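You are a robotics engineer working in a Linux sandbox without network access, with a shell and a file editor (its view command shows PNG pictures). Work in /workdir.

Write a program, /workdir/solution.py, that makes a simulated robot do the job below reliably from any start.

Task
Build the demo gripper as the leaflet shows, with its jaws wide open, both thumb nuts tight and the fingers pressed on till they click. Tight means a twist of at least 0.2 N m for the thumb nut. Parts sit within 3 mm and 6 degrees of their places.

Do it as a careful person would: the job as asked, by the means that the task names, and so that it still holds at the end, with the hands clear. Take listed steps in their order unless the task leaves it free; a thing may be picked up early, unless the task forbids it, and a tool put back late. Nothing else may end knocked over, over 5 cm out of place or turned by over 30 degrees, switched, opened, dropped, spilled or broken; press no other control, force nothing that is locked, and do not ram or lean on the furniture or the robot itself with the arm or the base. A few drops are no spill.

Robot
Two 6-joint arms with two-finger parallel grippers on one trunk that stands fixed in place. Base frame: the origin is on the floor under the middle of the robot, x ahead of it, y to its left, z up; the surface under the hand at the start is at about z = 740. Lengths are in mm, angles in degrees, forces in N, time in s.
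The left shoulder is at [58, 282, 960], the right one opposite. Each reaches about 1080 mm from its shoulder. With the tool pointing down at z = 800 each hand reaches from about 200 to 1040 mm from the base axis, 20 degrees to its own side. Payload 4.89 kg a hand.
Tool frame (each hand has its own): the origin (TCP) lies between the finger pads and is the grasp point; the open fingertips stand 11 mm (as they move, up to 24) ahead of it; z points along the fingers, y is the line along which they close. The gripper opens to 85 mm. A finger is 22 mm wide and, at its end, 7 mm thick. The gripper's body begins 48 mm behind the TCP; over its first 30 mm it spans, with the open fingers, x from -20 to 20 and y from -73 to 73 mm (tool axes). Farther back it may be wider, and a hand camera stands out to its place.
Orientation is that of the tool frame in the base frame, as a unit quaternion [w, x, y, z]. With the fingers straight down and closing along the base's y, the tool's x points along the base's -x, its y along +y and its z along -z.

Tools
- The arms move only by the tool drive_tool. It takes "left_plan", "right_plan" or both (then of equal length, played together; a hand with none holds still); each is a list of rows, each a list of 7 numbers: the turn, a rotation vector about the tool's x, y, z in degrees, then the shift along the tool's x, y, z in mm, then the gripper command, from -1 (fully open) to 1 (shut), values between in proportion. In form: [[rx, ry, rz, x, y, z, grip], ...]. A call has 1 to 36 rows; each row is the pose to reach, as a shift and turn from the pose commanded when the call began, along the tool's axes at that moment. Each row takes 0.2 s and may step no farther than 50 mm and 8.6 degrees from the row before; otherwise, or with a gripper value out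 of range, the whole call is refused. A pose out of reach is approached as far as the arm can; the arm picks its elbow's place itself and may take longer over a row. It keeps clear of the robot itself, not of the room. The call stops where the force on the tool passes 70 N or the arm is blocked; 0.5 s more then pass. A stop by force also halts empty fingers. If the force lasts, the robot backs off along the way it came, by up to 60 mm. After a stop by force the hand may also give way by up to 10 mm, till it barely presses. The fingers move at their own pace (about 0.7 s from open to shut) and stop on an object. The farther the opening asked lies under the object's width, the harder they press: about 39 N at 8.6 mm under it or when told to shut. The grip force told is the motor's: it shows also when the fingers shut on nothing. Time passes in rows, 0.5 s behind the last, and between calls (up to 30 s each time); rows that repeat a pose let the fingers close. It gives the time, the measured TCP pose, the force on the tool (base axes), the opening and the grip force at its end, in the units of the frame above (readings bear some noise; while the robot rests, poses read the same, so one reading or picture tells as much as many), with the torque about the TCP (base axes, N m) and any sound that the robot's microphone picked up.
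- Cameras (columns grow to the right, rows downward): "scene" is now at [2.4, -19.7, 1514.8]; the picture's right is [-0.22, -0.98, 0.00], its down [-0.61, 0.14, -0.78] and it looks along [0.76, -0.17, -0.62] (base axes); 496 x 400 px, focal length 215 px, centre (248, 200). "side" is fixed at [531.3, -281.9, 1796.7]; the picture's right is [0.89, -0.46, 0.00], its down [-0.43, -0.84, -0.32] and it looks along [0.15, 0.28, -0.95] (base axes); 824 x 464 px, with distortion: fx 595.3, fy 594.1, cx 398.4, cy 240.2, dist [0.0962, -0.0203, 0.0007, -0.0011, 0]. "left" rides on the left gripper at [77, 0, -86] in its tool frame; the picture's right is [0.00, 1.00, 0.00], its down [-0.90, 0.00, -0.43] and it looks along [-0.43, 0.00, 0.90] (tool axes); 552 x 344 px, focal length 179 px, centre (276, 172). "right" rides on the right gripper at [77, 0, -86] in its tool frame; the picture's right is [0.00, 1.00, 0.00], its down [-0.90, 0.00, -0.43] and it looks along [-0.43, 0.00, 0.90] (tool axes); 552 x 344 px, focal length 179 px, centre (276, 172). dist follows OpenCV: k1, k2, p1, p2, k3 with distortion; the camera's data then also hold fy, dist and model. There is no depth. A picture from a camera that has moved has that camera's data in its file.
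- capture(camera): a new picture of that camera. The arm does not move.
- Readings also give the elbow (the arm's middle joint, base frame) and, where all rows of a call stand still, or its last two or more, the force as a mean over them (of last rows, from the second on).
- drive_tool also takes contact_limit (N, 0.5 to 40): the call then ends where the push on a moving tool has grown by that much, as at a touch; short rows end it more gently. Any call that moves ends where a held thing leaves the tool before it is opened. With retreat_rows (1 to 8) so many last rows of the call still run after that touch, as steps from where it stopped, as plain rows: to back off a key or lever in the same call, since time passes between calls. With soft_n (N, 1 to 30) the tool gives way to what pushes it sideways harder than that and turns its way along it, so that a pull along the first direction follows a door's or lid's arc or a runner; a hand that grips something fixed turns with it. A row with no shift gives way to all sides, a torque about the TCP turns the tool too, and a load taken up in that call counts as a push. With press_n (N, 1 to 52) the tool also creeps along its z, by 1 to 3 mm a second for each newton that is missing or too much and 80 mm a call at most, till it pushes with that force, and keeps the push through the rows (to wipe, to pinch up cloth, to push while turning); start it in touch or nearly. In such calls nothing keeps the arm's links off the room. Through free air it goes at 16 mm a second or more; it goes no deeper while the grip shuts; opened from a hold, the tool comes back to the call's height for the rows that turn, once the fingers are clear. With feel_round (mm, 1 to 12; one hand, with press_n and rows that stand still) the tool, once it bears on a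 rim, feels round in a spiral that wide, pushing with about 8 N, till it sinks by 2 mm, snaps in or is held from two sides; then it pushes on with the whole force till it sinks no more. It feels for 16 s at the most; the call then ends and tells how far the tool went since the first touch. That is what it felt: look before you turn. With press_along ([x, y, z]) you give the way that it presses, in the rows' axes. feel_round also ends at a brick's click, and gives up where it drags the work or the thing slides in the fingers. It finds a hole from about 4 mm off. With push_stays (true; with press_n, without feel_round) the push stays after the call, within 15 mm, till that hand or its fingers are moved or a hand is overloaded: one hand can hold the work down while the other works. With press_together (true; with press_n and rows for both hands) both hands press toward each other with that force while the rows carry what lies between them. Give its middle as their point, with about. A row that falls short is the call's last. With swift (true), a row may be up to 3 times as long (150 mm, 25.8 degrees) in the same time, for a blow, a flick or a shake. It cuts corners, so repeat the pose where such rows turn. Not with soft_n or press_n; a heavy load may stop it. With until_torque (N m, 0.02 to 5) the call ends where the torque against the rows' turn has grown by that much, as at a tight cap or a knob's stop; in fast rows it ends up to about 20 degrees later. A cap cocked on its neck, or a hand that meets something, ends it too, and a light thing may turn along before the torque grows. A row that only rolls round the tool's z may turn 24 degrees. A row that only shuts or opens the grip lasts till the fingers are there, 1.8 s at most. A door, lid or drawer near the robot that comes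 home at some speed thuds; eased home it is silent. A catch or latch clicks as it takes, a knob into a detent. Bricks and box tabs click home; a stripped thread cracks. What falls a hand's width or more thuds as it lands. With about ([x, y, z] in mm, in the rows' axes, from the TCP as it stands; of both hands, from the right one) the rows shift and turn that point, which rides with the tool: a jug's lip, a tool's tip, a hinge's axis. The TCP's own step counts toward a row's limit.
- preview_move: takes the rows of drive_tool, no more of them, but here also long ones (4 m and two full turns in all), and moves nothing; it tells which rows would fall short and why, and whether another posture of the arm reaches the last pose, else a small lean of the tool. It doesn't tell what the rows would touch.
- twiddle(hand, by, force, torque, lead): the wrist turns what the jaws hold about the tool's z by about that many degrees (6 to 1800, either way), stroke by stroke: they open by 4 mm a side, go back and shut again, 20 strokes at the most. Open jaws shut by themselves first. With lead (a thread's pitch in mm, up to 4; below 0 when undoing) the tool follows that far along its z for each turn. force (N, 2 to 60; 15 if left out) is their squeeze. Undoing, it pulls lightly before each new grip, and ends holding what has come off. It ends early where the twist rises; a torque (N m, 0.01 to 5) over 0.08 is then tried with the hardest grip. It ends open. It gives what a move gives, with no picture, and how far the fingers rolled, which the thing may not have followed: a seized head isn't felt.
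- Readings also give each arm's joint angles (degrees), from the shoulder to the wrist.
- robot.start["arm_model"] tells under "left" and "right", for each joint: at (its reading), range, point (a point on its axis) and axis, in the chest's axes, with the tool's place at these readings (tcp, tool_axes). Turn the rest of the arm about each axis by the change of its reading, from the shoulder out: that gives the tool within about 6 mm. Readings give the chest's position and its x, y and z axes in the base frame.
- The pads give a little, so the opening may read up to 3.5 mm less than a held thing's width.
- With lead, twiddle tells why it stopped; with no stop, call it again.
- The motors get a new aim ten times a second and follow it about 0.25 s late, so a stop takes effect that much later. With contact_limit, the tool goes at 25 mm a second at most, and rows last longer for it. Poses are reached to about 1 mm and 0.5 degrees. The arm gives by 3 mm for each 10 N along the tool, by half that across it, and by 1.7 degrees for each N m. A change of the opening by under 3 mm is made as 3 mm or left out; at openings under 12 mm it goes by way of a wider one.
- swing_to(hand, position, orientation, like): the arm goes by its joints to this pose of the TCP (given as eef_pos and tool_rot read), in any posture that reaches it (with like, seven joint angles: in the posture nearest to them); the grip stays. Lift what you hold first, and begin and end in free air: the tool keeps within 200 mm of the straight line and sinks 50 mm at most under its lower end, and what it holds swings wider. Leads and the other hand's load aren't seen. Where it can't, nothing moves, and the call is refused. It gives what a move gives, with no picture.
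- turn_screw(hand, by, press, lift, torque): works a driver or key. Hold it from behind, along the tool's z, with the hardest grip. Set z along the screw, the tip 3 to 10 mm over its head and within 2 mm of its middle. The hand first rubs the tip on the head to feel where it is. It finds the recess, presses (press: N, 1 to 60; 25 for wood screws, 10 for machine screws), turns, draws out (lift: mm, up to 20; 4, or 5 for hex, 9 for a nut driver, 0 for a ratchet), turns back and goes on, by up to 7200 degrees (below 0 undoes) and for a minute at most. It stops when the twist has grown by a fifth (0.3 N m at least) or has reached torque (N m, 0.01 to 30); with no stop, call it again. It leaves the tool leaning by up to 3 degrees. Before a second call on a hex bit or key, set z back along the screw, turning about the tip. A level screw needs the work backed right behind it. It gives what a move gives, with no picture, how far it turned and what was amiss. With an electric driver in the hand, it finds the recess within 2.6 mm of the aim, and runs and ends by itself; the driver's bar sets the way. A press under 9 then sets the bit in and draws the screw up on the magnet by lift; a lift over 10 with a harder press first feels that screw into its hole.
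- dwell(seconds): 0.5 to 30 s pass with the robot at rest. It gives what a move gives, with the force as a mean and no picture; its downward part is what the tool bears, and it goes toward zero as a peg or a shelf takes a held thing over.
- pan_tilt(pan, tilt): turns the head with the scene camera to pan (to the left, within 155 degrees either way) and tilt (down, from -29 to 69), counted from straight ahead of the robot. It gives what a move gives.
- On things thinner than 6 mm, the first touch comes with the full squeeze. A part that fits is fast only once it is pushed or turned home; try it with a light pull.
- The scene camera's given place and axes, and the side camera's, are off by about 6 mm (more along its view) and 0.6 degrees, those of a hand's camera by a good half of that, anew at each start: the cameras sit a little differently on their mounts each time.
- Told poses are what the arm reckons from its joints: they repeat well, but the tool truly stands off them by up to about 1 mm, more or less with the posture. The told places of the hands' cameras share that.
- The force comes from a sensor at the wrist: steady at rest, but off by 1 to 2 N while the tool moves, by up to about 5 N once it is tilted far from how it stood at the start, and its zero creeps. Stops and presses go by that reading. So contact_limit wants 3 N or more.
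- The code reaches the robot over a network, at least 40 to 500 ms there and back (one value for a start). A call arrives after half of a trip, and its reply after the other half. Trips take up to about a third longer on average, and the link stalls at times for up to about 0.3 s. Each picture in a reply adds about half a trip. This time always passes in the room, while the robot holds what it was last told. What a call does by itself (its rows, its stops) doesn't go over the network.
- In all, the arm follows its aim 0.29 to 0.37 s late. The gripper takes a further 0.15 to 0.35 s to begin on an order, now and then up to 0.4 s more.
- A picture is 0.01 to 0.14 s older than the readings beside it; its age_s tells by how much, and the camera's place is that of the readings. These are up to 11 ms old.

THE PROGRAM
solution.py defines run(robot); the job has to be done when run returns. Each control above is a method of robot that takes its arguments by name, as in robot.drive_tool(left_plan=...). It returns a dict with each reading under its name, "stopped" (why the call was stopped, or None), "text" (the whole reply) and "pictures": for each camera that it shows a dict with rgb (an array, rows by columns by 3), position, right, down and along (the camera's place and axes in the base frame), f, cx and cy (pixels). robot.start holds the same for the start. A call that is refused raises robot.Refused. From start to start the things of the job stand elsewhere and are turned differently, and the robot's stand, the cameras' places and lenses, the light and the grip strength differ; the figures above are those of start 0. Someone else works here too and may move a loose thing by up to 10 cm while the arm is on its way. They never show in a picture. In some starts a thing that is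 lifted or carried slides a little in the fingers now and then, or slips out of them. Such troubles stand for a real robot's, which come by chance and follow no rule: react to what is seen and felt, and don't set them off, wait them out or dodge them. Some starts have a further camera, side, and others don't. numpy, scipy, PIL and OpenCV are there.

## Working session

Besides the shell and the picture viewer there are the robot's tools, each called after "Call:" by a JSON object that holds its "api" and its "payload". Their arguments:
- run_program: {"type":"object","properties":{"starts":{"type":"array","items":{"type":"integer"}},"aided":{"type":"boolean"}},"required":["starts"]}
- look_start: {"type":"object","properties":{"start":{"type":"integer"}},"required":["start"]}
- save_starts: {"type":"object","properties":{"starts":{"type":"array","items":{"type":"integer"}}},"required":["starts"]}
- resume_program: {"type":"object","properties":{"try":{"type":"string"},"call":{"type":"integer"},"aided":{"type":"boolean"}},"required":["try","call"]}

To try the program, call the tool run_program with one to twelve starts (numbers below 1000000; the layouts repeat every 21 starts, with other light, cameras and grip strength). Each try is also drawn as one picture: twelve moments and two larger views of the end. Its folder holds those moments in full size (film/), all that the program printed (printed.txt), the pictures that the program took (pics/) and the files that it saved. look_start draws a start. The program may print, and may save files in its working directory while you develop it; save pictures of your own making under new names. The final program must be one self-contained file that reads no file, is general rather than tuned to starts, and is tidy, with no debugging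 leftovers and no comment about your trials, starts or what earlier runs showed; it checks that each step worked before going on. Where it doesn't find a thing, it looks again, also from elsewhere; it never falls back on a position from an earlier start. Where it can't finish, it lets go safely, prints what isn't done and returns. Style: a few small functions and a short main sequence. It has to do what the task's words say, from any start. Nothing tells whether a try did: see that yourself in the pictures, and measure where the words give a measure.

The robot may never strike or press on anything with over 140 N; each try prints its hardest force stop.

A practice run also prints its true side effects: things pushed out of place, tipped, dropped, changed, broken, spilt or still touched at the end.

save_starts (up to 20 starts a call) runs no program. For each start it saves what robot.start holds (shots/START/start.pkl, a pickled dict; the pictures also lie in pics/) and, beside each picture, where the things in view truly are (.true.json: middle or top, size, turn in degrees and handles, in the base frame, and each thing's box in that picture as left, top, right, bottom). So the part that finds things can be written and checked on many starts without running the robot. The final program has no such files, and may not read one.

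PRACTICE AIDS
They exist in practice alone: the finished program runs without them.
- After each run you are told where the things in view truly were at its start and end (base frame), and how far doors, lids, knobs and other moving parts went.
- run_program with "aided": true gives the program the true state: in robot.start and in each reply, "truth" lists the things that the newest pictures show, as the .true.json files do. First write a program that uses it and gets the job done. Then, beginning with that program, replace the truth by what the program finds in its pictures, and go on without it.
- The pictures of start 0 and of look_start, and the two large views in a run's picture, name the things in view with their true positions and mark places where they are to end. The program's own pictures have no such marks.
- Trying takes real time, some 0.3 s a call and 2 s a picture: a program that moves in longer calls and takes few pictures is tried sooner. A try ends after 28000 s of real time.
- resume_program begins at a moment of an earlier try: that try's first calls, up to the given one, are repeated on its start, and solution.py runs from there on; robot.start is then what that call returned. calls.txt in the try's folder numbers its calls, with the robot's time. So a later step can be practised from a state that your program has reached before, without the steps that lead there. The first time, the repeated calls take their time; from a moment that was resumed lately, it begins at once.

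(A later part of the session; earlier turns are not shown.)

```bash
cd /workdir && ls && cat mk.sh && cat src/a_geo.py
```

```text
base.py
c1.py
c2.py
c3.py
crop.py
e1.pkl
e1.py
e2.py
ex1.py
ex2.py
ex3.py
ex4.py
g.py
ld.py
lib0.py
lst.py
m1.py
m2.py
m3.py
m4.py
m5.py
mL.pkl
mL2.pkl
mL3.pkl
mR3.pkl
meas.py
mk.sh
mont.py
pics
runs
shapes0.py
shots
solution.py
src
start0
t1.py
up.py
v
vis.py
x0.py
x1.py
x2.py
x3.py
#!/bin/bash
cd /workdir; cat src/a_geo.py src/b_vis.py src/d_hand.py $1 src/z_dev.py > solution.py; python3 -c "import runpy; runpy.run_path('solution.py')"
"""Builds the demo gripper: bush, pinion, two racks, cover, two thumb nuts, two fingers.

Every part has a small solid model whose edges are fitted to the pictures of the
hand cameras. Poses are 4x4 matrices; lengths are in mm and angles in degrees.
"""
from functools import cached_property, lru_cache

import cv2
import numpy as np
from scipy.spatial import ConvexHull
from scipy.spatial.transform import Rotation

TABLE = 740.0
inv = np.linalg.inv


# ---------------------------------------------------------------- geometry

def unit(v):
    v = np.asarray(v, float)
    return v / np.maximum(np.linalg.norm(v, axis=-1, keepdims=True), 1e-12)


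def wrap(angle, period=360.0):
    return (angle + period / 2) % period - period / 2


def nudge(d):
    """The pose given by a shift d[:3] and a rotation vector d[3:]."""
    T = np.eye(4)
    T[:3, :3] = cv2.Rodrigues(np.radians(np.asarray(d[3:], float)))[0]
    T[:3, 3] = d[:3]
    return T


def pose(at=(0, 0, 0), yaw=0.0, pitch=0.0, roll=0.0):
    return nudge([*at, 0, 0, yaw]) @ nudge([0, 0, 0, 0, pitch, 0]) @ nudge([0, 0, 0, roll, 0, 0])


def shift(x=0.0, y=0.0, z=0.0):
    T = np.eye(4)
    T[:3, 3] = x, y, z
    return T


def up(T, by):
    return shift(z=by) @ T


def turn_of(T):
    return Rotation.from_matrix(T[:3, :3]).as_rotvec(degrees=True)


def yaw_of(T):
    return np.degrees(np.arctan2(T[..., 1, 0] - T[..., 0, 1], T[..., 0, 0] + T[..., 1, 1]))


def tilt_of(T):
    return np.degrees(np.arccos(np.clip(T[..., 2, 2], -1, 1)))


def apply(T, points):
    return np.asarray(points, float) @ T[:3, :3].T + T[:3, 3]


def apart(A, B):
    """Distance of two poses along the table."""
    return np.linalg.norm(A[:2, 3] - B[:2, 3])


DOWN = pose(pitch=180)
MOUNT = pose((76.7, 0, -86.3), yaw=90, roll=-25.5)


class Prism:
    """A convex solid, or the rim of a hole, between two outlines.

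    edges names what is looked for in pictures: the lower rim, the upper rim, the sides.
    """

    def __init__(self, low, z0, z1, high=None, edges='lus', hole=False, frame=np.eye(4)):
        self.recipe, self.frame, n = (low, z0, z1, high, edges, hole), frame, len(low)
        a = apply(frame, np.c_[low, np.full(n, z0)])
        b = apply(frame, np.c_[low if high is None else high, np.full(n, z1)])
        a2, b2 = np.roll(a, -1, 0), np.roll(b, -1, 0)
        sides, flat = unit(np.cross(b2 - a, b - a2)), np.zeros((n, 3))
        self.normals = np.vstack([sides, -frame[:3, 2], frame[:3, 2]])
        self.offsets = (self.normals * np.vstack([a, a[0], b[0]])).sum(1)
        self.corners, self.hole = np.vstack([a, b]), hole
        rims = {'l': (a, a2, flat, flat), 'u': (b, b2, flat, flat),
                's': (a, b, sides, np.roll(sides, 1, 0)) if n > 12 else (a, b, flat, flat)}
        self.edges = [rims[k] for k in edges]

    def moved(self, T):
        return Prism(*self.recipe, T @ self.frame)

    def holds(self, points):
        return (points @ self.normals.T < self.offsets).all(-1)

    def hides(self, points, eye):
        h0 = points @ self.normals.T - self.offsets + 0.12
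        h1 = eye @ self.normals.T - self.offsets + 0.12
        t = h0 / np.where(h0 == h1, 1e-9, h0 - h1)
        enter = np.where(h0 > 0, np.where(h1 > 0, 2, t), 0).max(1)
        return enter < np.where((h0 <= 0) & (h1 > 0), t, 1).min(1)


def box(x0, x1, y0, y1, z0, z1, **options):
    return Prism([(x0, y0), (x1, y0), (x1, y1), (x0, y1)], z0, z1, **options)


def disc(r, z0, z1, y=0.0, **options):
    a = np.radians(np.arange(7.5, 360, 15))
    return Prism(np.c_[r * np.cos(a), y + r * np.sin(a)], z0, z1, **options)


class Shape:
    """A union of prisms, with sample points along its edges."""

    def __init__(self, prisms, step=1.5):
        self.prisms, self.solids = prisms, [p for p in prisms if not p.hole]
        self.corners = np.vstack([p.corners for p in self.solids])
        self.middle = (self.corners.min(0) + self.corners.max(0)) / 2
        self.radius = np.linalg.norm(self.corners - self.middle, axis=1).max()
        samples = [self.sample(p, *rim, step) for p in prisms for rim in p.edges]
        if samples:
            self.points, self.along, self.face1, self.face2 = map(np.vstack, zip(*samples))

    def sample(self, prism, a, b, face1, face2, step):
        """Points along the edges a-b, without those on seams or inside the union."""
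        count = np.maximum(1, np.round(np.linalg.norm(b - a, axis=1) / step)).astype(int)
        k = np.repeat(np.arange(len(a)), count)
        t = np.concatenate([(np.arange(c) + 0.5) / c for c in count])
        points, along = a[k] + (b - a)[k] * t[:, None], unit(b - a)[k]
        u = unit(np.cross(along, (0.31, 0.53, 0.79)))
        angle = np.radians(np.arange(0, 360, 10))[:, None, None]
        ring = points + 0.2 * (np.cos(angle) * u + np.sin(angle) * np.cross(along, u))
        full = np.any([s.holds(ring) for s in self.solids], 0).mean(0)
        keep = prism.hole | (full < prism.holds(ring).mean(0) + 0.02) | ((abs(full - 0.5) > 0.04) & (full < 0.9))
        return points[keep], along[keep], face1[k][keep], face2[k][keep]

    def hides(self, points, eye):
        hidden = np.zeros(len(points), bool)
        rays = unit(points - eye)
        near = np.linalg.norm(np.cross(rays, self.middle - eye), axis=1) < self.radius
        if near.any():
            hidden[near] = np.any([s.hides(points[near], eye) for s in self.solids], 0)
        return hidden

    def filling(self, step):
        """The points of a grid that lie within the shape."""
        low, high = self.corners.min(0), self.corners.max(0)
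        grid = np.mgrid[tuple(slice(a + step / 2, b, step) for a, b in zip(low, high))].reshape(3, -1).T
        return grid[np.any([s.holds(grid) for s in self.solids], 0)]

    @cached_property
    def cloud(self):
        return np.vstack([self.points, self.corners, self.filling(5)])

    def gap(self, T, points):
        """The least distance from the shape at T to any of these points; below zero, one is within it."""
        local = apply(inv(T), points)
        local = local[np.linalg.norm(local - self.middle, axis=1) < self.radius + 15]
        return min(np.min((local @ s.normals.T - s.offsets).max(1), initial=99) for s in self.solids)

    def lowest(self, T):
        return (self.corners @ T[2, :3]).min() + T[2, 3]

    def seen_from(self, eye):
        to = eye - self.points
        i = np.flatnonzero((self.face1 * to).sum(1) * (self.face2 * to).sum(1) <= 0)
        return i[~self.hides(self.points[i], eye)]


# ---------------------------------------------------------------- the parts

def body_shape():
    prisms = [box(-75, 75, -50, 50, 0, 8), box(-63.6, 63.6, -28.7, 28.7, 18, 45),
              box(-18.4, 18.4, -14.5, 14.5, 45, 47, edges='u'), disc(3, 47, 58.3)]
    for half in pose(), pose(yaw=180):
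        prisms += [box(-63.6, 63.6, 23.3, 28.7, 45, 50.1, frame=half),
                   box(58.6, 63.6, -23.3, 23.3, 45, 59.5, frame=half),
                   box(-9.6, 9.6, 29.1, 44.5, 27, 59.7, frame=half),
                   disc(2.95, 59.7, 78.2, 37.1, frame=half)]
    return Shape(prisms, 2)


def bush_shape():
    return Shape([disc(9, 0, 1.8, edges='u'), disc(5.95, 1.8, 11.2),
                  disc(3.2, 0, 12, edges='u', hole=True)])


def pinion_shape():
    tooth = [(9.4, -1.6), (14, -0.55), (14, 0.55), (9.4, 1.6)]
    return Shape([disc(9.8, 0, 9.6, edges='u'), disc(6.25, 0, 9.6, edges='u', hole=True)]
                 + [Prism(tooth, 0, 9.2, edges='u', frame=pose(yaw=30 * i)) for i in range(12)])


def rack_shape():
    post = np.array([(-6, -6), (6, -6), (6, 3), (3, 6), (-6, 6)])
    tooth = [(-2.4, -14.5), (2.4, -14.5), (0.73, -10), (-0.73, -10)]
    return Shape([box(-8.85, 59.05, -22.75, -14.5, 0, 14.9), box(-8.85, 8.9, -14.5, 8.85, 0, 14.9),
                  Prism(post, 14.9, 35.3, edges='ls'), Prism(post, 35.3, 37, post * 0.82, edges='lu')]
                 + [Prism(tooth, 0, 14.9, edges='u', frame=shift(14.45 + 2 * np.pi * i)) for i in range(7)])


def cover_shape():
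    prisms = [box(-64, 64, -28.9, 28.9, 0, 4.8), disc(11, 4.8, 19.8)]
    for half in pose(), pose(yaw=180):
        prisms += [box(-9.85, 9.85, 28.9, 45, 0, 4.8, frame=half),
                   box(22, 56.25, -6.75, 6.75, 0, 4.8, edges='u', hole=True, frame=half),
                   disc(3.4, 0, 4.8, 37.1, edges='u', hole=True, frame=half)]
    return Shape(prisms, 2)


def nut_shape():
    return Shape([disc(12.5, 5, 15), disc(7, 0, 5, edges=''), disc(3.45, 0, 15, edges='u', hole=True)])


def finger_shape():
    def outline(x0, x1, y, c=1.55):
        return [(x0 + c, -y), (x1 - c, -y), (x1, c - y), (x1, y - c), (x1 - c, y), (x0 + c, y), (x0, y - c), (x0, c - y)]
    foot = outline(-11, 11, 11)
    return Shape([Prism(foot, 0, 24, edges='ls'), Prism(foot, 24, 62, outline(2, 11.1, 9)),
                  box(10, 13.9, -7.7, 7.7, 34.4, 60.4)])


def fingertip(width):
    """How far the robot's fingertips stand ahead of the TCP at this opening."""
    return 11 + 0.97 * (np.sqrt(57 ** 2 - (width / 2 - 5.4) ** 2) - 43.2)


def jaws_shape(width, edges=''):
    """The robot's own finger pads and the links behind them, in the tool frame."""
    tip, y = fingertip(width), width / 2 + 0.4
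    pad = [(-10.8, tip - 37.3), (10.8, tip - 37.3), (10.8, tip - 3.4), (7.4, tip), (-7.4, tip), (-10.8, tip - 3.4)]
    prisms = []
    for half in pose(), pose(yaw=180):
        prisms += [Prism(pad, y, y + 6.6, edges=edges, frame=half @ pose(roll=90)),
                   box(-8, 8, y + 6.7, y + 13, tip - 37, tip - 2, edges='', frame=half),
                   box(-20, 20, y + 1, 75, -90, tip - 52, edges='', frame=half),
                   box(-14, 14, y + 6.7, y + 36, tip - 52, tip - 36, edges='', frame=half)]
    return Shape(prisms + [box(-20, 20, -75, 75, -90, -48, edges='')])


@lru_cache(None)
def hand_shape(width):
    """The jaws with all that stands behind them: the gripper's base, the wrist and the camera."""
    return Shape(jaws_shape(width).prisms + [box(-45, 45, -73, 73, -190, -80, edges=''),
                                             box(45, 100, -24, 24, -130, -78, edges='')])
```

```bash
cd /workdir && cat src/b_vis.py src/c_find.py
```

```text
# ---------------------------------------------------------------- fitting models to pictures

class View:
    """A picture of a hand camera, with the tool's pose and what the hand hides."""

    def __init__(self, picture, hand):
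        told = shift(*picture['position'])
        told[:3, :3] = Rotation.from_matrix(np.c_[picture['right'], picture['down'], picture['along']]).as_matrix()
        self.hand, self.tool, self.width = hand, told @ inv(MOUNT), hand.width
        self.jaws = jaws_shape(hand.width)
        self.screens = [(self.jaws, self.tool)]
        self.f, self.centre = picture['f'], np.array([picture['cx'], picture['cy']]) - 0.5
        self.rgb = np.asarray(picture['rgb'], np.float32)
        self.size = np.array(self.rgb.shape[1::-1])
        soft = cv2.GaussianBlur(self.rgb, (0, 0), 0.6)
        self.slopes = [cv2.Scharr(soft, -1, *d, scale=1 / 32) for d in ((1, 0), (0, 1))]
        self.level = cv2.GaussianBlur(self.rgb.mean(2), (0, 0), 3) + 25

    @property
    def camera(self):
        return self.tool @ self.hand.mount

    def pixels(self, in_camera):
        return self.centre + self.f * in_camera[..., :2] / np.maximum(in_camera[..., 2:], 1)

    def inside(self, uv, margin=3):
        return ((uv > margin) & (uv < self.size - 1 - margin)).all(-1)

    def on_level(self, uv, z):
        """Where the rays through these pixels meet the height z."""
        rays = np.concatenate([(uv - self.centre) / self.f, np.ones_like(uv[..., :1])], -1) @ self.camera[:3, :3].T
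        eye = self.camera[:3, 3]
        return eye + rays * (z - eye[2]) / np.minimum(rays[..., 2:], -0.05)

    def silhouette(self, shape, T):
        mask, C = np.zeros(self.size[::-1], np.uint8), inv(self.camera) @ T
        for solid in shape.solids:
            uv = np.round(8 * self.pixels(apply(C, solid.corners))).astype(np.int32)
            cv2.fillConvexPoly(mask, cv2.convexHull(uv), 1, shift=3)
        return mask > 0

    def share_seen(self, shape, T):
        """The share of a shape that is within the picture and not behind the hand."""
        points = apply(T, shape.points[::5])
        hidden = self.jaws.hides(apply(inv(self.tool), points), self.hand.mount[:3, 3])
        return np.mean(self.inside(self.pixels(apply(inv(self.camera), points))) & ~hidden)

    @staticmethod
    def sample(image, uv, how=cv2.INTER_LINEAR):
        return cv2.remap(image, uv.astype(np.float32), None, how, borderMode=cv2.BORDER_REPLICATE)

    def outline(self, shape, C, screens=()):
        """The visible edge points of a shape at C (camera frame), their pixels and normals."""
        i = shape.seen_from(inv(C)[:3, 3])
        points = apply(C, shape.points[i])
        uv = self.pixels(points)
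        along = self.pixels(points + 0.1 * shape.along[i] @ C[:3, :3].T) - uv
        keep = self.inside(uv) & (np.linalg.norm(along, axis=1) > 2 / np.maximum(points[:, 2], 1))
        for screen, T in screens:
            S = inv(T) @ self.camera
            keep[keep] = ~screen.hides(apply(S, points[keep]), S[:3, 3])
        return shape.points[i][keep], uv[keep], unit(along[keep])[:, ::-1] * (1, -1)

    def edge_near(self, uv, normal, reach):
        """How far along each normal the likeliest edge lies, and how clear it is (0 to 1)."""
        if not len(uv):
            return np.zeros(0), np.zeros(0)
        s = np.arange(-reach - 0.5, reach + 0.51, 0.5)
        n = normal[:, None]
        line = uv[:, None] + s[:, None] * n
        g = sum(self.sample(slope, line + k * n[..., ::-1] * (1, -1), cv2.INTER_CUBIC) * n[..., axis, None]
                for axis, slope in enumerate(self.slopes) for k in (-0.8, 0, 0.8)) / 3
        g = np.sqrt((g ** 2).mean(2)) / self.sample(self.level, uv[:, None])
        peak = (g[:, 1:-1] >= g[:, :-2]) & (g[:, 1:-1] > g[:, 2:])
        worth = peak * np.sqrt(g[:, 1:-1]) * np.exp(-(s[1:-1] / reach) ** 2)
        i, j = np.arange(len(uv)), worth.argmax(1) + 1
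        a, b, c = g[i, j - 1], g[i, j], g[i, j + 1]
        clear = peak.any(1) * np.clip((b - 0.012) / 0.04, 0, 1)
        return np.where(clear > 0, s[j] + 0.25 * (a - c) / np.minimum(a - 2 * b + c, -1e-9), 0), clear


def align(scene, spread, reaches):
    """Finds the numbers x that lay the models on the pictures' edges.

    scene(x) lists (view, shape, pose in the camera frame, screens); spread tells how
    far each number is likely to be from zero. Returns x and the share of edges met.
    """
    spread = np.asarray(spread, float)
    free = np.flatnonzero(spread)
    x, score = np.zeros(len(spread)), 0.0
    for reach in reaches:
        marks = []
        for view, shape, C, screens in scene(x):
            points, uv, normal = view.outline(shape, C, screens)
            offset, clear = view.edge_near(uv, normal, reach)
            marks.append((points, uv + offset[:, None] * normal, normal, clear))
        clear = np.concatenate([m[3] for m in marks])
        if len(clear) < 8:
            return x, 0.0

        def errors(x):
            return np.concatenate([((view.pixels(apply(C, points)) - found) * normal).sum(1)
                                   for (view, _, C, _), (points, found, normal, _) in zip(scene(x), marks)])
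        e = r = errors(x)
        J = np.stack([(errors(x + 0.01 * np.eye(len(x))[k]) - e) / 0.01 for k in free], 1)
        prior = spread[free] ** -2
        for _ in range(6):
            w = clear / (1 + (r / (0.3 * reach)) ** 2)
            step = -np.linalg.solve(J.T @ (J * w[:, None]) + np.diag(prior), J.T @ (w * e) + prior * x[free])
            r = e + J @ step
        x[free] += step
        score = np.mean(clear * np.exp(-(r / 0.8) ** 2))
    return x, score


def fit(views, shape, T, spread, reaches=(4, 2.5, 1.5, 1.5), screens=(), axes=np.eye(4)):
    """Refines the pose T of a shape; spread holds shifts and turns along the given axes."""
    pivot = axes.copy()
    pivot[:3, 3] = apply(T, shape.middle)
    after = inv(pivot) @ T
    sights = [(view, inv(view.camera) @ pivot, [*view.screens, *screens]) for view in views]
    x, score = align(lambda x: [(view, shape, before @ nudge(x) @ after, hiders) for view, before, hiders in sights],
                     spread, reaches)
    return pivot @ nudge(x) @ after, score


def mount_from_pads(view):
    """The camera's true mount, from where it sees the hand's own pads, and the fit's score."""
    pads = jaws_shape(view.width, 'lus')
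    tries = []
    for x in -5, 0, 5:
        for y in -4, 0, 4:
            first = shift(x, y) @ MOUNT
            d, score = align(lambda d: [(view, pads, inv(first @ nudge(d)), ())],
                             [5, 5, 5, 0.2, 0.2, 0.2], (12, 8, 5, 3, 2, 1.5))
            tries.append((first @ nudge(d), score))
    return max(tries, key=lambda t: t[1])


def mount_from_views(views, shape, T):
    """Refines a camera's mount and the pose of a shape that it saw from several sides."""
    pads, first = jaws_shape(views[0].width, 'lus'), views[0].hand.mount

    def scene(x):
        C = inv(first @ nudge(x[:6]))
        return [item for view in views for item in (
            (view, pads, C, ()), (view, shape, C @ inv(view.tool) @ T @ nudge(x[6:]), view.screens))]
    x, score = align(scene, [1, 1, 1, 0.3, 0.3, 0.3, 3, 3, 2, 0.1, 0.1, 2], (4, 3, 2, 1.5, 1.5))
    return first @ nudge(x[:6]), T @ nudge(x[6:]), score


# ---------------------------------------------------------------- the kinds of parts

class Kind:
    """A kind of part: its model, colours and symmetry, and the ways to lie and to be held.

    A pinch is a point between the pads, the line along which they close, the width
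    there, and how far the fingertips go past the point.
    """

    def __init__(self, name, shape, count, colours, period, pinches):
        self.name, self.shape, self.count, self.colours = name, shape, count, colours
        self.period, self.pinches, self.round = period, pinches, period < 90

    def symmetries(self):
        return [pose(yaw=a) for a in range(0, 360, max(self.period, 15))]

    def lying(self, down):
        """The pose in which the part touches z = 0 with this direction of its own pointing down."""
        T = np.eye(4)
        T[:3, :3] = Rotation.align_vectors([(0, 0, -1)], [down])[0].as_matrix()
        return up(T, -self.shape.lowest(T))

    def turn_between(self, A, B):
        """By how much two poses differ in which side of the part is up."""
        if self.name == 'pinion':
            return abs(abs(wrap(tilt_of(A), 180)) - abs(wrap(tilt_of(B), 180)))
        return min(tilt_of(A @ S @ inv(B)) for S in self.symmetries())

    def turns_needed(self, T):
        """How many quarter turns it takes to stand the part upright."""
        return int((self.turn_between(T, np.eye(4)) + 60) // 90)

    @cached_property
    def rests(self):
        """The poses in which the part stays on a table, upright first."""
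        hull, centre = ConvexHull(self.shape.corners).equations, self.shape.filling(1.5).mean(0)
        rests = [np.eye(4)]
        for face in hull:
            down, height = face[:3], -face[3] - face[:3] @ centre
            spread = centre + height * down + 0.1 * height * np.cross(down, np.vstack([np.eye(3), -np.eye(3)]))
            if (spread @ hull[:, :3].T + hull[:, 3]).max() < 0.3:
                if all(self.turn_between(self.lying(down), rest) > 12 for rest in rests):
                    rests.append(self.lying(down))
        return rests

    @cached_property
    def grasps(self):
        """All tool poses, in the part's frame, that pinch it and nothing else of it; their widths and costs."""
        found = []
        for rank, (point, line, width, depth) in enumerate(self.pinches):
            frame = shift(*point) @ line
            for lean in np.arange(0, 360, 7.5):
                for less, side in [(a, b) for a in (0, 1.5, 3) for b in (0, 2, -2, 4, -4, 6, -6)]:
                    G = frame @ pose(pitch=lean) @ shift(side, 0, depth - less - fingertip(width))
                    if hand_shape(width + 1).gap(G, self.shape.cloud) > 0.4:
                        found += [(S @ G @ pose(yaw=flip), width, rank + 2 * less + abs(side))
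                                  for S in self.symmetries() for flip in ((0,) if self.round else (0, 180))]
        return tuple(map(np.array, zip(*found)))


ALONG_X, ALONG_Y, ALONG_Z = pose(yaw=90), np.eye(4), pose(roll=90)
BODY = Kind('body', body_shape(), 1, 'any', 180, [((28, 0, 36), ALONG_Y, 58, 10)])
BUSH = Kind('bush', bush_shape(), 1, 'warm grey', 1, [((0, 0, 7), ALONG_Y, 12, 4), ((0, 0, 9), ALONG_Y, 12, 3)])
PINION = Kind('pinion', pinion_shape(), 1, 'grey', 30, [((0, 0, 5), pose(yaw=15), 27.3, 3)])
RACK = Kind('rack', rack_shape(), 2, 'grey', 360, [
    ((0, 0, 25), ALONG_X, 12, 6), ((0, 0, 25), ALONG_Y, 12, 6),
    ((0, -2, 9), ALONG_X, 18, 4), ((0, -14, 7.5), ALONG_Z, 15, 4), ((25, -17, 7.5), ALONG_Z, 15, 4)])
COVER = Kind('cover', cover_shape(), 1, 'blue', 180, [((0, 0, 12.5), pose(yaw=a), 22, 5.5) for a in (0, 90, 45, 135)]
             + [((30, 0, 2.4), ALONG_Y, 58, 6)])
NUT = Kind('nut', nut_shape(), 2, 'grey', 1, [((0, 0, 10), ALONG_Y, 25, 3)])
FINGER = Kind('finger', finger_shape(), 2, 'warm', 360, [((0, 0, 16), ALONG_Y, 22, 6), ((0, 0, 14), ALONG_X, 22, 4)])
BLACK_PAD = Shape([box(11, 13.9, -7.7, 7.7, 34.4, 60.4)])
KINDS = BODY, BUSH, PINION, RACK, COVER, NUT, FINGER


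class Thing:
    """A part as it was seen; quality tells how well its model met the picture (0 to 1)."""

    def __init__(self, kind, T, quality=1.0, shape=None):
        self.kind, self.shape, self.pose, self.quality = kind, shape or kind.shape, T, quality

    @property
    def middle(self):
        return apply(self.pose, self.shape.middle)

    @property
    def cloud(self):
        return apply(self.pose, self.shape.cloud)

    def spread(self, shift_by, turn_by, tilt_by=0.0, rise_by=0.7):
        """The freedom to give it in a fit; a round part that stands has no turn to find."""
        plain = self.kind.period == 1 and tilt_of(self.pose) % 175 < 5
        return [shift_by, shift_by, rise_by, tilt_by, tilt_by, 0 if plain else turn_by]


# ---------------------------------------------------------------- finding the parts

def grow(mask, by):
    size = 2 * abs(by) + 1
    how = cv2.dilate if by > 0 else cv2.erode
    return how(mask.astype(np.uint8), cv2.getStructuringElement(cv2.MORPH_ELLIPSE, (size, size))) > 0


def patches(mask, least):
    """The connected patches of a mask that have at least so many pixels, largest first."""
    _, labels, stats, _ = cv2.connectedComponentsWithStats(mask.astype(np.uint8), connectivity=4)
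    return [labels == i for i in np.argsort(-stats[:, 4]) if i and stats[i, 4] >= least]


def centre_of(mask):
    return np.argwhere(mask).mean(0)[::-1]


class Colours:
    """A picture sorted into bare mat, the parts' colours, and what cannot be told.

    Colours count relative to the mat's, which is the bluest plain colour on the table.
    """

    def __init__(self, view):
        logs = np.log(cv2.GaussianBlur(view.rgb, (0, 0), 0.7) + 8)
        self.view, self.clear = view, ~grow(np.any([view.silhouette(*screen) for screen in view.screens], 0), 3)
        self.floor = view.on_level(np.dstack(np.indices(self.clear.shape)[::-1]), TABLE)[..., :2]
        smooth = self.clear & (np.sqrt((view.slopes[0] ** 2 + view.slopes[1] ** 2).mean(2)) < 0.035 * view.level)
        warm = logs[..., 0] - logs[..., 2]
        ahead = smooth & (abs(self.floor - (850, 0)) < (250, 600)).all(2) & (warm > -0.55)
        if ahead.sum() < 500:
            ahead = self.clear
        logs -= np.median(logs[ahead & (abs(warm - np.percentile(warm[ahead], 25, method='lower')) < 0.06)], 0)
        self.warm, self.red, self.light = logs[..., 0] - logs[..., 2], logs[..., 0] - logs[..., 1], logs.mean(2)
        self.taken = np.zeros_like(self.clear)
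        self.mat = np.any([self.taken, *patches(smooth & (abs(self.warm) < 0.09) & (self.light > -1.1), 1200)], 0)
        field = np.zeros(self.clear.shape, np.uint8)
        if self.mat.any():
            cv2.fillConvexPoly(field, cv2.convexHull(cv2.findNonZero(self.mat.astype(np.uint8))), 1)
        self.known = grow(field, -2) & self.clear

    def mask(self, colour):
        blue, warm = grow(grow(self.clear & (self.warm < -0.4), -1), 1), self.clear & (self.warm > 0.55)
        other = self.known & ~self.mat & ~self.taken
        if colour == 'grey':
            other &= ~grow(blue | warm, 2)
        return {'blue': blue, 'warm': warm}.get(colour, grow(grow(other, -2), 2)) & ~self.taken

    def take(self, thing):
        self.taken |= grow(self.view.silhouette(thing.shape, thing.pose), 3)

    def bare(self, thing):
        """The share of a thing's silhouette in which there is only mat."""
        mask = self.view.silhouette(thing.shape, thing.pose)
        return self.mat[mask].mean() if mask.any() else 0.0

    def blobs(self, colour):
        """The well seen patches of a colour that are not printed on the leaflet, and how freely they lie in view."""
        eye = self.view.camera[:3, 3]
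        for blob in patches(self.mask(colour), 12):
            ring = grow(blob, 6) & ~grow(blob, 3)
            free = (self.clear if colour in ('blue', 'warm') else self.known)[ring].mean() if ring.any() else 0
            near = np.linalg.norm(self.view.on_level(centre_of(blob), TABLE) - eye) < 1.7 * (eye[2] - TABLE)
            if near and free > 0.4 and (grow(blob, 14) & self.mat).any():
                yield blob, free

    def suit(self, thing, mask):
        """How well the colours within a thing's silhouette suit its kind (0 to 1)."""
        if thing.kind is FINGER:
            facing = apply(inv(thing.pose), self.view.camera[:3, 3])[0] > 11
            pad, inner = self.view.silhouette(BLACK_PAD, thing.pose) & facing, grow(mask, -1) & self.clear
            return np.mean(((self.warm > 0.55) != pad)[inner]) ** 2 if inner.any() else 0.0
        ring = grow(mask, 8) & self.mat
        light = np.percentile(self.light[mask], 75) - (np.median(self.light[ring]) if ring.any() else 0)
        warm = np.percentile(self.warm[mask], 75)
        likely = {BUSH: warm > 0.4 and self.red[mask].mean() < 0.42,
                  PINION: light > -0.1 and warm < 0.45, NUT: light < 0 and warm < 0.3}
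        return 1.0 if likely.get(thing.kind, True) else 0.3

    def rate(self, thing, blob):
        """How well a thing fills a blob, has the right colours and is in view (0 to 1)."""
        mask = self.view.silhouette(thing.shape, thing.pose)
        if not mask.any():
            return 0.0
        fill = (1 - self.mat[mask].mean()) ** 2 * grow(mask, 2)[blob].mean() ** 0.5
        return fill * self.suit(thing, mask) * self.view.share_seen(thing.shape, thing.pose)


def guesses(colours, blob, model, level=TABLE):
    """A few things, turned unlike each other, whose silhouettes cover the blob and little of the mat."""
    view, shape, centre, area = colours.view, model.shape, centre_of(blob), blob.sum()
    weight, found = cv2.GaussianBlur(blob.astype(np.float32) - colours.mat, (0, 0), 1.5), []
    period = model.kind.period if tilt_of(model.pose) % 179 < 1 else 360
    for yaw in np.arange(0, period, 7.5 if period < 90 else 12):
        T = pose((0, 0, level), yaw) @ model.pose
        middle = apply(T, shape.middle)
        T[:3, 3] += view.on_level(centre, middle[2]) - middle
        mask = view.silhouette(shape, T)
        if 0.15 < mask.sum() / area < 4:
            x, y, w, h = cv2.boundingRect(mask.astype(np.uint8))
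            slack = 3 + max(w, h) // 3
            window = cv2.getRectSubPix(weight, (w + 2 * slack, h + 2 * slack), (x + (w - 1) / 2, y + (h - 1) / 2))
            sums = cv2.matchTemplate(window, mask[y:y + h, x:x + w].astype(np.float32), cv2.TM_CCORR)
            _, best, _, at = cv2.minMaxLoc(sums)
            T[:3, 3] += view.on_level(centre + at - slack, middle[2]) - view.on_level(centre, middle[2])
            found.append((best, yaw, T))
        elif not found:
            break
    kept = {}
    for _, yaw, T in sorted(found, key=lambda f: -f[0]):
        if len(kept) < 5 and all(abs(wrap(yaw - other)) > period / 18 for other in kept):
            kept[yaw] = Thing(model.kind, T, 0, shape)
    return list(kept.values())


def find(colours, models):
    """The things in a picture that are like these models, which lie at the origin as the things may lie."""
    things = []
    for colour in 'any', 'blue', 'warm', 'grey':
        for blob, free in colours.blobs(colour):
            tries = [t for model in models if colour in model.kind.colours for t in guesses(colours, blob, model)]
            for thing in tries:
                thing.pose, score = fit([colours.view], thing.shape, thing.pose, thing.spread(4, 8))
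                thing.quality = score * colours.rate(thing, blob) * free
            best = max(tries, key=lambda thing: thing.quality, default=None)
            if best and best.quality > 0.25:
                colours.take(best)
                things.append(best)
    return things
```

```bash
cd /workdir && cat src/d_hand.py src/z_dev.py; cat x0.py; cat base.py ld.py
```

```text
# ---------------------------------------------------------------- the hands

class Hand:
    """One arm with its gripper and camera. Goals are tool poses in the base frame."""

    def __init__(self, robot, side):
        self.robot, self.side, self.sign = robot, side, 1 if side == 'left' else -1
        self.root = np.array([60, 420 * self.sign, 960])
        self.mount, self.offset, self.grip = MOUNT, np.zeros(3), -1.0
        self.read(robot.start)

    def read(self, reply):
        w, x, y, z = reply[self.side + '_tool_rot']
        self.told = np.array(reply[self.side + '_eef_pos'], float)
        self.tool = shift(*self.told + self.offset)
        self.tool[:3, :3] = Rotation.from_quat([x, y, z, w]).as_matrix()
        self.width = reply[self.side + '_grip_width']
        self.force = np.array(reply[self.side + '_contact_force'], float)
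        self.reply = reply
        return reply

    def look(self):
        view = View(self.robot.capture(camera=self.side)['pictures'][self.side], self)
        self.offset = 0.7 * self.offset + 0.3 * (view.tool[:3, 3] - self.told)
        self.tool = view.tool
        return view

    def wrist(self, T):
        """The arm's heading and its first wrist joint's place for a tool pose (or a stack of them)."""
        axis = T[..., :3, 2]
        w = T[..., :3, 3] - 242 * axis - self.root
        heading = np.arctan2(w[..., 1], w[..., 0]) + self.sign * np.arcsin(134 / np.hypot(w[..., 0], w[..., 1]))
        across = np.stack([-np.sin(heading), np.cos(heading), 0 * heading], -1)
        return np.degrees(heading), self.root + w - 100 * unit(np.cross(axis, across)) + 134 * self.sign * across

    def slack(self, T):
        """How much more the arm could stretch at a tool pose; below zero it is out of reach."""
        return 817 - np.linalg.norm(self.wrist(T)[1] - self.root, axis=-1)

    def twist(self, T):
        """The tool's turn about the vertical from the arm's heading, which the last joint limits."""
        return wrap(yaw_of(T @ DOWN) - self.wrist(T)[0])

    def between(self, A, B, step):
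        """Poses from A to B that wind the wrist the way it can go, slower at both ends."""
        yaws = [self.wrist(T)[0] + self.twist(T) for T in (A, B)]
        lean = turn_of(inv(pose(yaw=-yaws[0]) @ A) @ pose(yaw=-yaws[1]) @ B)
        way = B[:3, 3] - A[:3, 3]
        size = max(np.linalg.norm(way) / step, (abs(yaws[1] - yaws[0]) + np.linalg.norm(lean)) / 8)
        pace = np.ones(max(1, int(np.ceil(size))))
        if size > 1.5 and step > 5:
            pace = np.r_[0.4, pace, 0.5, 0.15]
        poses = []
        for t in np.cumsum(pace) / pace.sum():
            T = pose(yaw=t * (yaws[1] - yaws[0])) @ A @ nudge([0, 0, 0, *t * lean])
            T[:3, 3] = A[:3, 3] + t * way
            poses.append(T)
        return poses

    def drive(self, poses, start=None, **options):
        back = inv(self.tool if start is None else start)
        rows = [[*map(float, turn_of(back @ T)), *map(float, (back @ T)[:3, 3]), float(self.grip)] for T in poses]
        return self.read(self.robot.drive_tool(**{self.side + '_plan': rows}, **options))

    def move(self, *goals, step=40, **options):
        """Goes through the goals in straight lines. Returns why it was stopped, or None."""
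        poses = [T for A, B in zip((self.tool, *goals), goals) for T in self.between(A, B, step)]
        start = self.tool
        while poses:
            wide = [np.linalg.norm(turn_of(inv(start) @ T)) > 160 for T in poses[:36]] + [True]
            chunk, poses = poses[:wide.index(True)], poses[wide.index(True):]
            if self.drive(chunk, start, **options)['stopped']:
                return self.reply['stopped']
            start = chunk[-1]
        return None

    def open(self, width):
        self.grip = float(np.clip(1 - width / 42.5, -1, 1))
        self.drive([self.tool])

    def shut(self):
        self.grip = 1.0
        self.drive([self.tool] * 2)


import pickle as _pk, time as _time
np.set_printoptions(precision=2, suppress=True, linewidth=200)
_views = []
def P(T): return f"[{T[0,3]:.1f} {T[1,3]:.1f} {T[2,3]:.1f}] r{turn_of(T).round(1)}"
_look0 = Hand.look
def _look(self, tag=''):
    rep = self.robot.capture(camera=self.side)
    pic = rep['pictures'][self.side]
    class R:
        def capture(s, camera): return {'pictures': {camera: pic}}
    r, self.robot = self.robot, R()
    v = _look0(self); self.robot = r
    v.n = len(_views); v.truth = rep.get('truth')
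    _views.append(dict(pic=pic, side=self.side, width=self.width, mount=self.mount, tag=tag, time=self.reply['time'], truth=rep.get('truth')))
    return v
Hand.look = _look
def extra(o):
    keep = [l for l in o['text'].split('\n') if not any(k in l for k in ('_eef_pos','_tool_rot','_contact_force','_torque:','_grip_width','_grasp_force','_joint angles','_elbow','chest ','head pan','time:','joints allow','mean force','truth','stopped in row'))]
    return ' | '.join(keep)[:300]
_read0 = Hand.read
def _read(self, o):
    _read0(self, o)
    e = extra(o)
    if e or o['stopped']: print(f"   t={o['time']} {self.side} stopped={str(o['stopped'])[:90]} F={self.force} w={self.width} :: {e}")
    return o
Hand.read = _read
_run0 = run
def run(robot):
    try:
        _run0(robot)
    finally:
        _pk.dump(_views, open('views.pkl', 'wb'))

SH = dict(body=body_shape(), bush=bush_shape(), pinion=pinion_shape(), rack=rack_shape(), cover=cover_shape(), nut=nut_shape(), finger=finger_shape())
NAMES = {'gripper body':'body','flanged bush':'bush','pinion gear':'pinion','jaw rack':'rack','gripper cover':'cover','thumb nut':'nut','gripper finger':'finger'}
GR = dict(bush=(3,12,90),pinion=(2,27.3,30),rack=(19,12,90),cover=(7,22,90),nut=(7,25,90),finger=(10,22,180))
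def truths(lst):
    out=[]
    for t in lst or []:
        if t['name'] in NAMES:
            k=NAMES[t['name']]; T=pose((*t['centre'][:2],TABLE),t['yaw'])
            out.append((k,T@shift(*{'rack':(-25,7),'finger':(-1.5,0)}.get(k,(0,0)))))
    return out
def merge(W,new):
    for k,T in new:
        if not any(k==k2 and apart(T,T2)<5 for k2,T2 in W): W.append((k,T))
def up(T,dz): return shift(z=dz)@T
def at_z(T,z): return up(T,z-T[2,3])
def travel(h,T,z=900):
    s=h.move(at_z(h.tool,max(z,h.tool[2,3])),at_z(T,max(z,T[2,3])),T)
    if s: print('travel',s)
def begin(robot):
    hands=[Hand(robot,s) for s in('left','right')]
    for h in hands:
        h.park=pose((560,430*h.sign,1000))@DOWN; h.move(h.park)
    return hands
import runpy,pickle,cv2,numpy as np,types,sys
from ld import *
def load(*files):
    ns={}
    exec(compile(''.join(open(f).read() for f in files),'cat','exec'),ns); return ns
class FH:
    def __init__(s,d,mount=None): s.mount=d['mount'] if mount is None else mount; s.width=d['width']; s.side=d['side']
np.set_printoptions(precision=2,suppress=True,linewidth=200)
import pickle,glob,cv2,numpy as np
def views(run): return pickle.load(open(f'runs/{run}/views.pkl','rb'))
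def bgr(v): return np.ascontiguousarray(v['pic']['rgb'][...,::-1])
def sheet(ims,out,cols,sc=1,names=None):
    ims=[cv2.resize(i,None,fx=sc,fy=sc,interpolation=cv2.INTER_CUBIC) if sc!=1 else i.copy() for i in ims]
    if names:
        for i,n in zip(ims,names): cv2.putText(i,str(n),(3,14),0,0.5,(0,255,255),1)
    h=max(i.shape[0] for i in ims); w=max(i.shape[1] for i in ims)
    ims=[cv2.copyMakeBorder(i,0,h-i.shape[0],0,w-i.shape[1],0) for i in ims]
    while len(ims)%cols: ims.append(np.zeros_like(ims[0]))
    cv2.imwrite(out,np.vstack([np.hstack(ims[i:i+cols]) for i in range(0,len(ims),cols)]))
```

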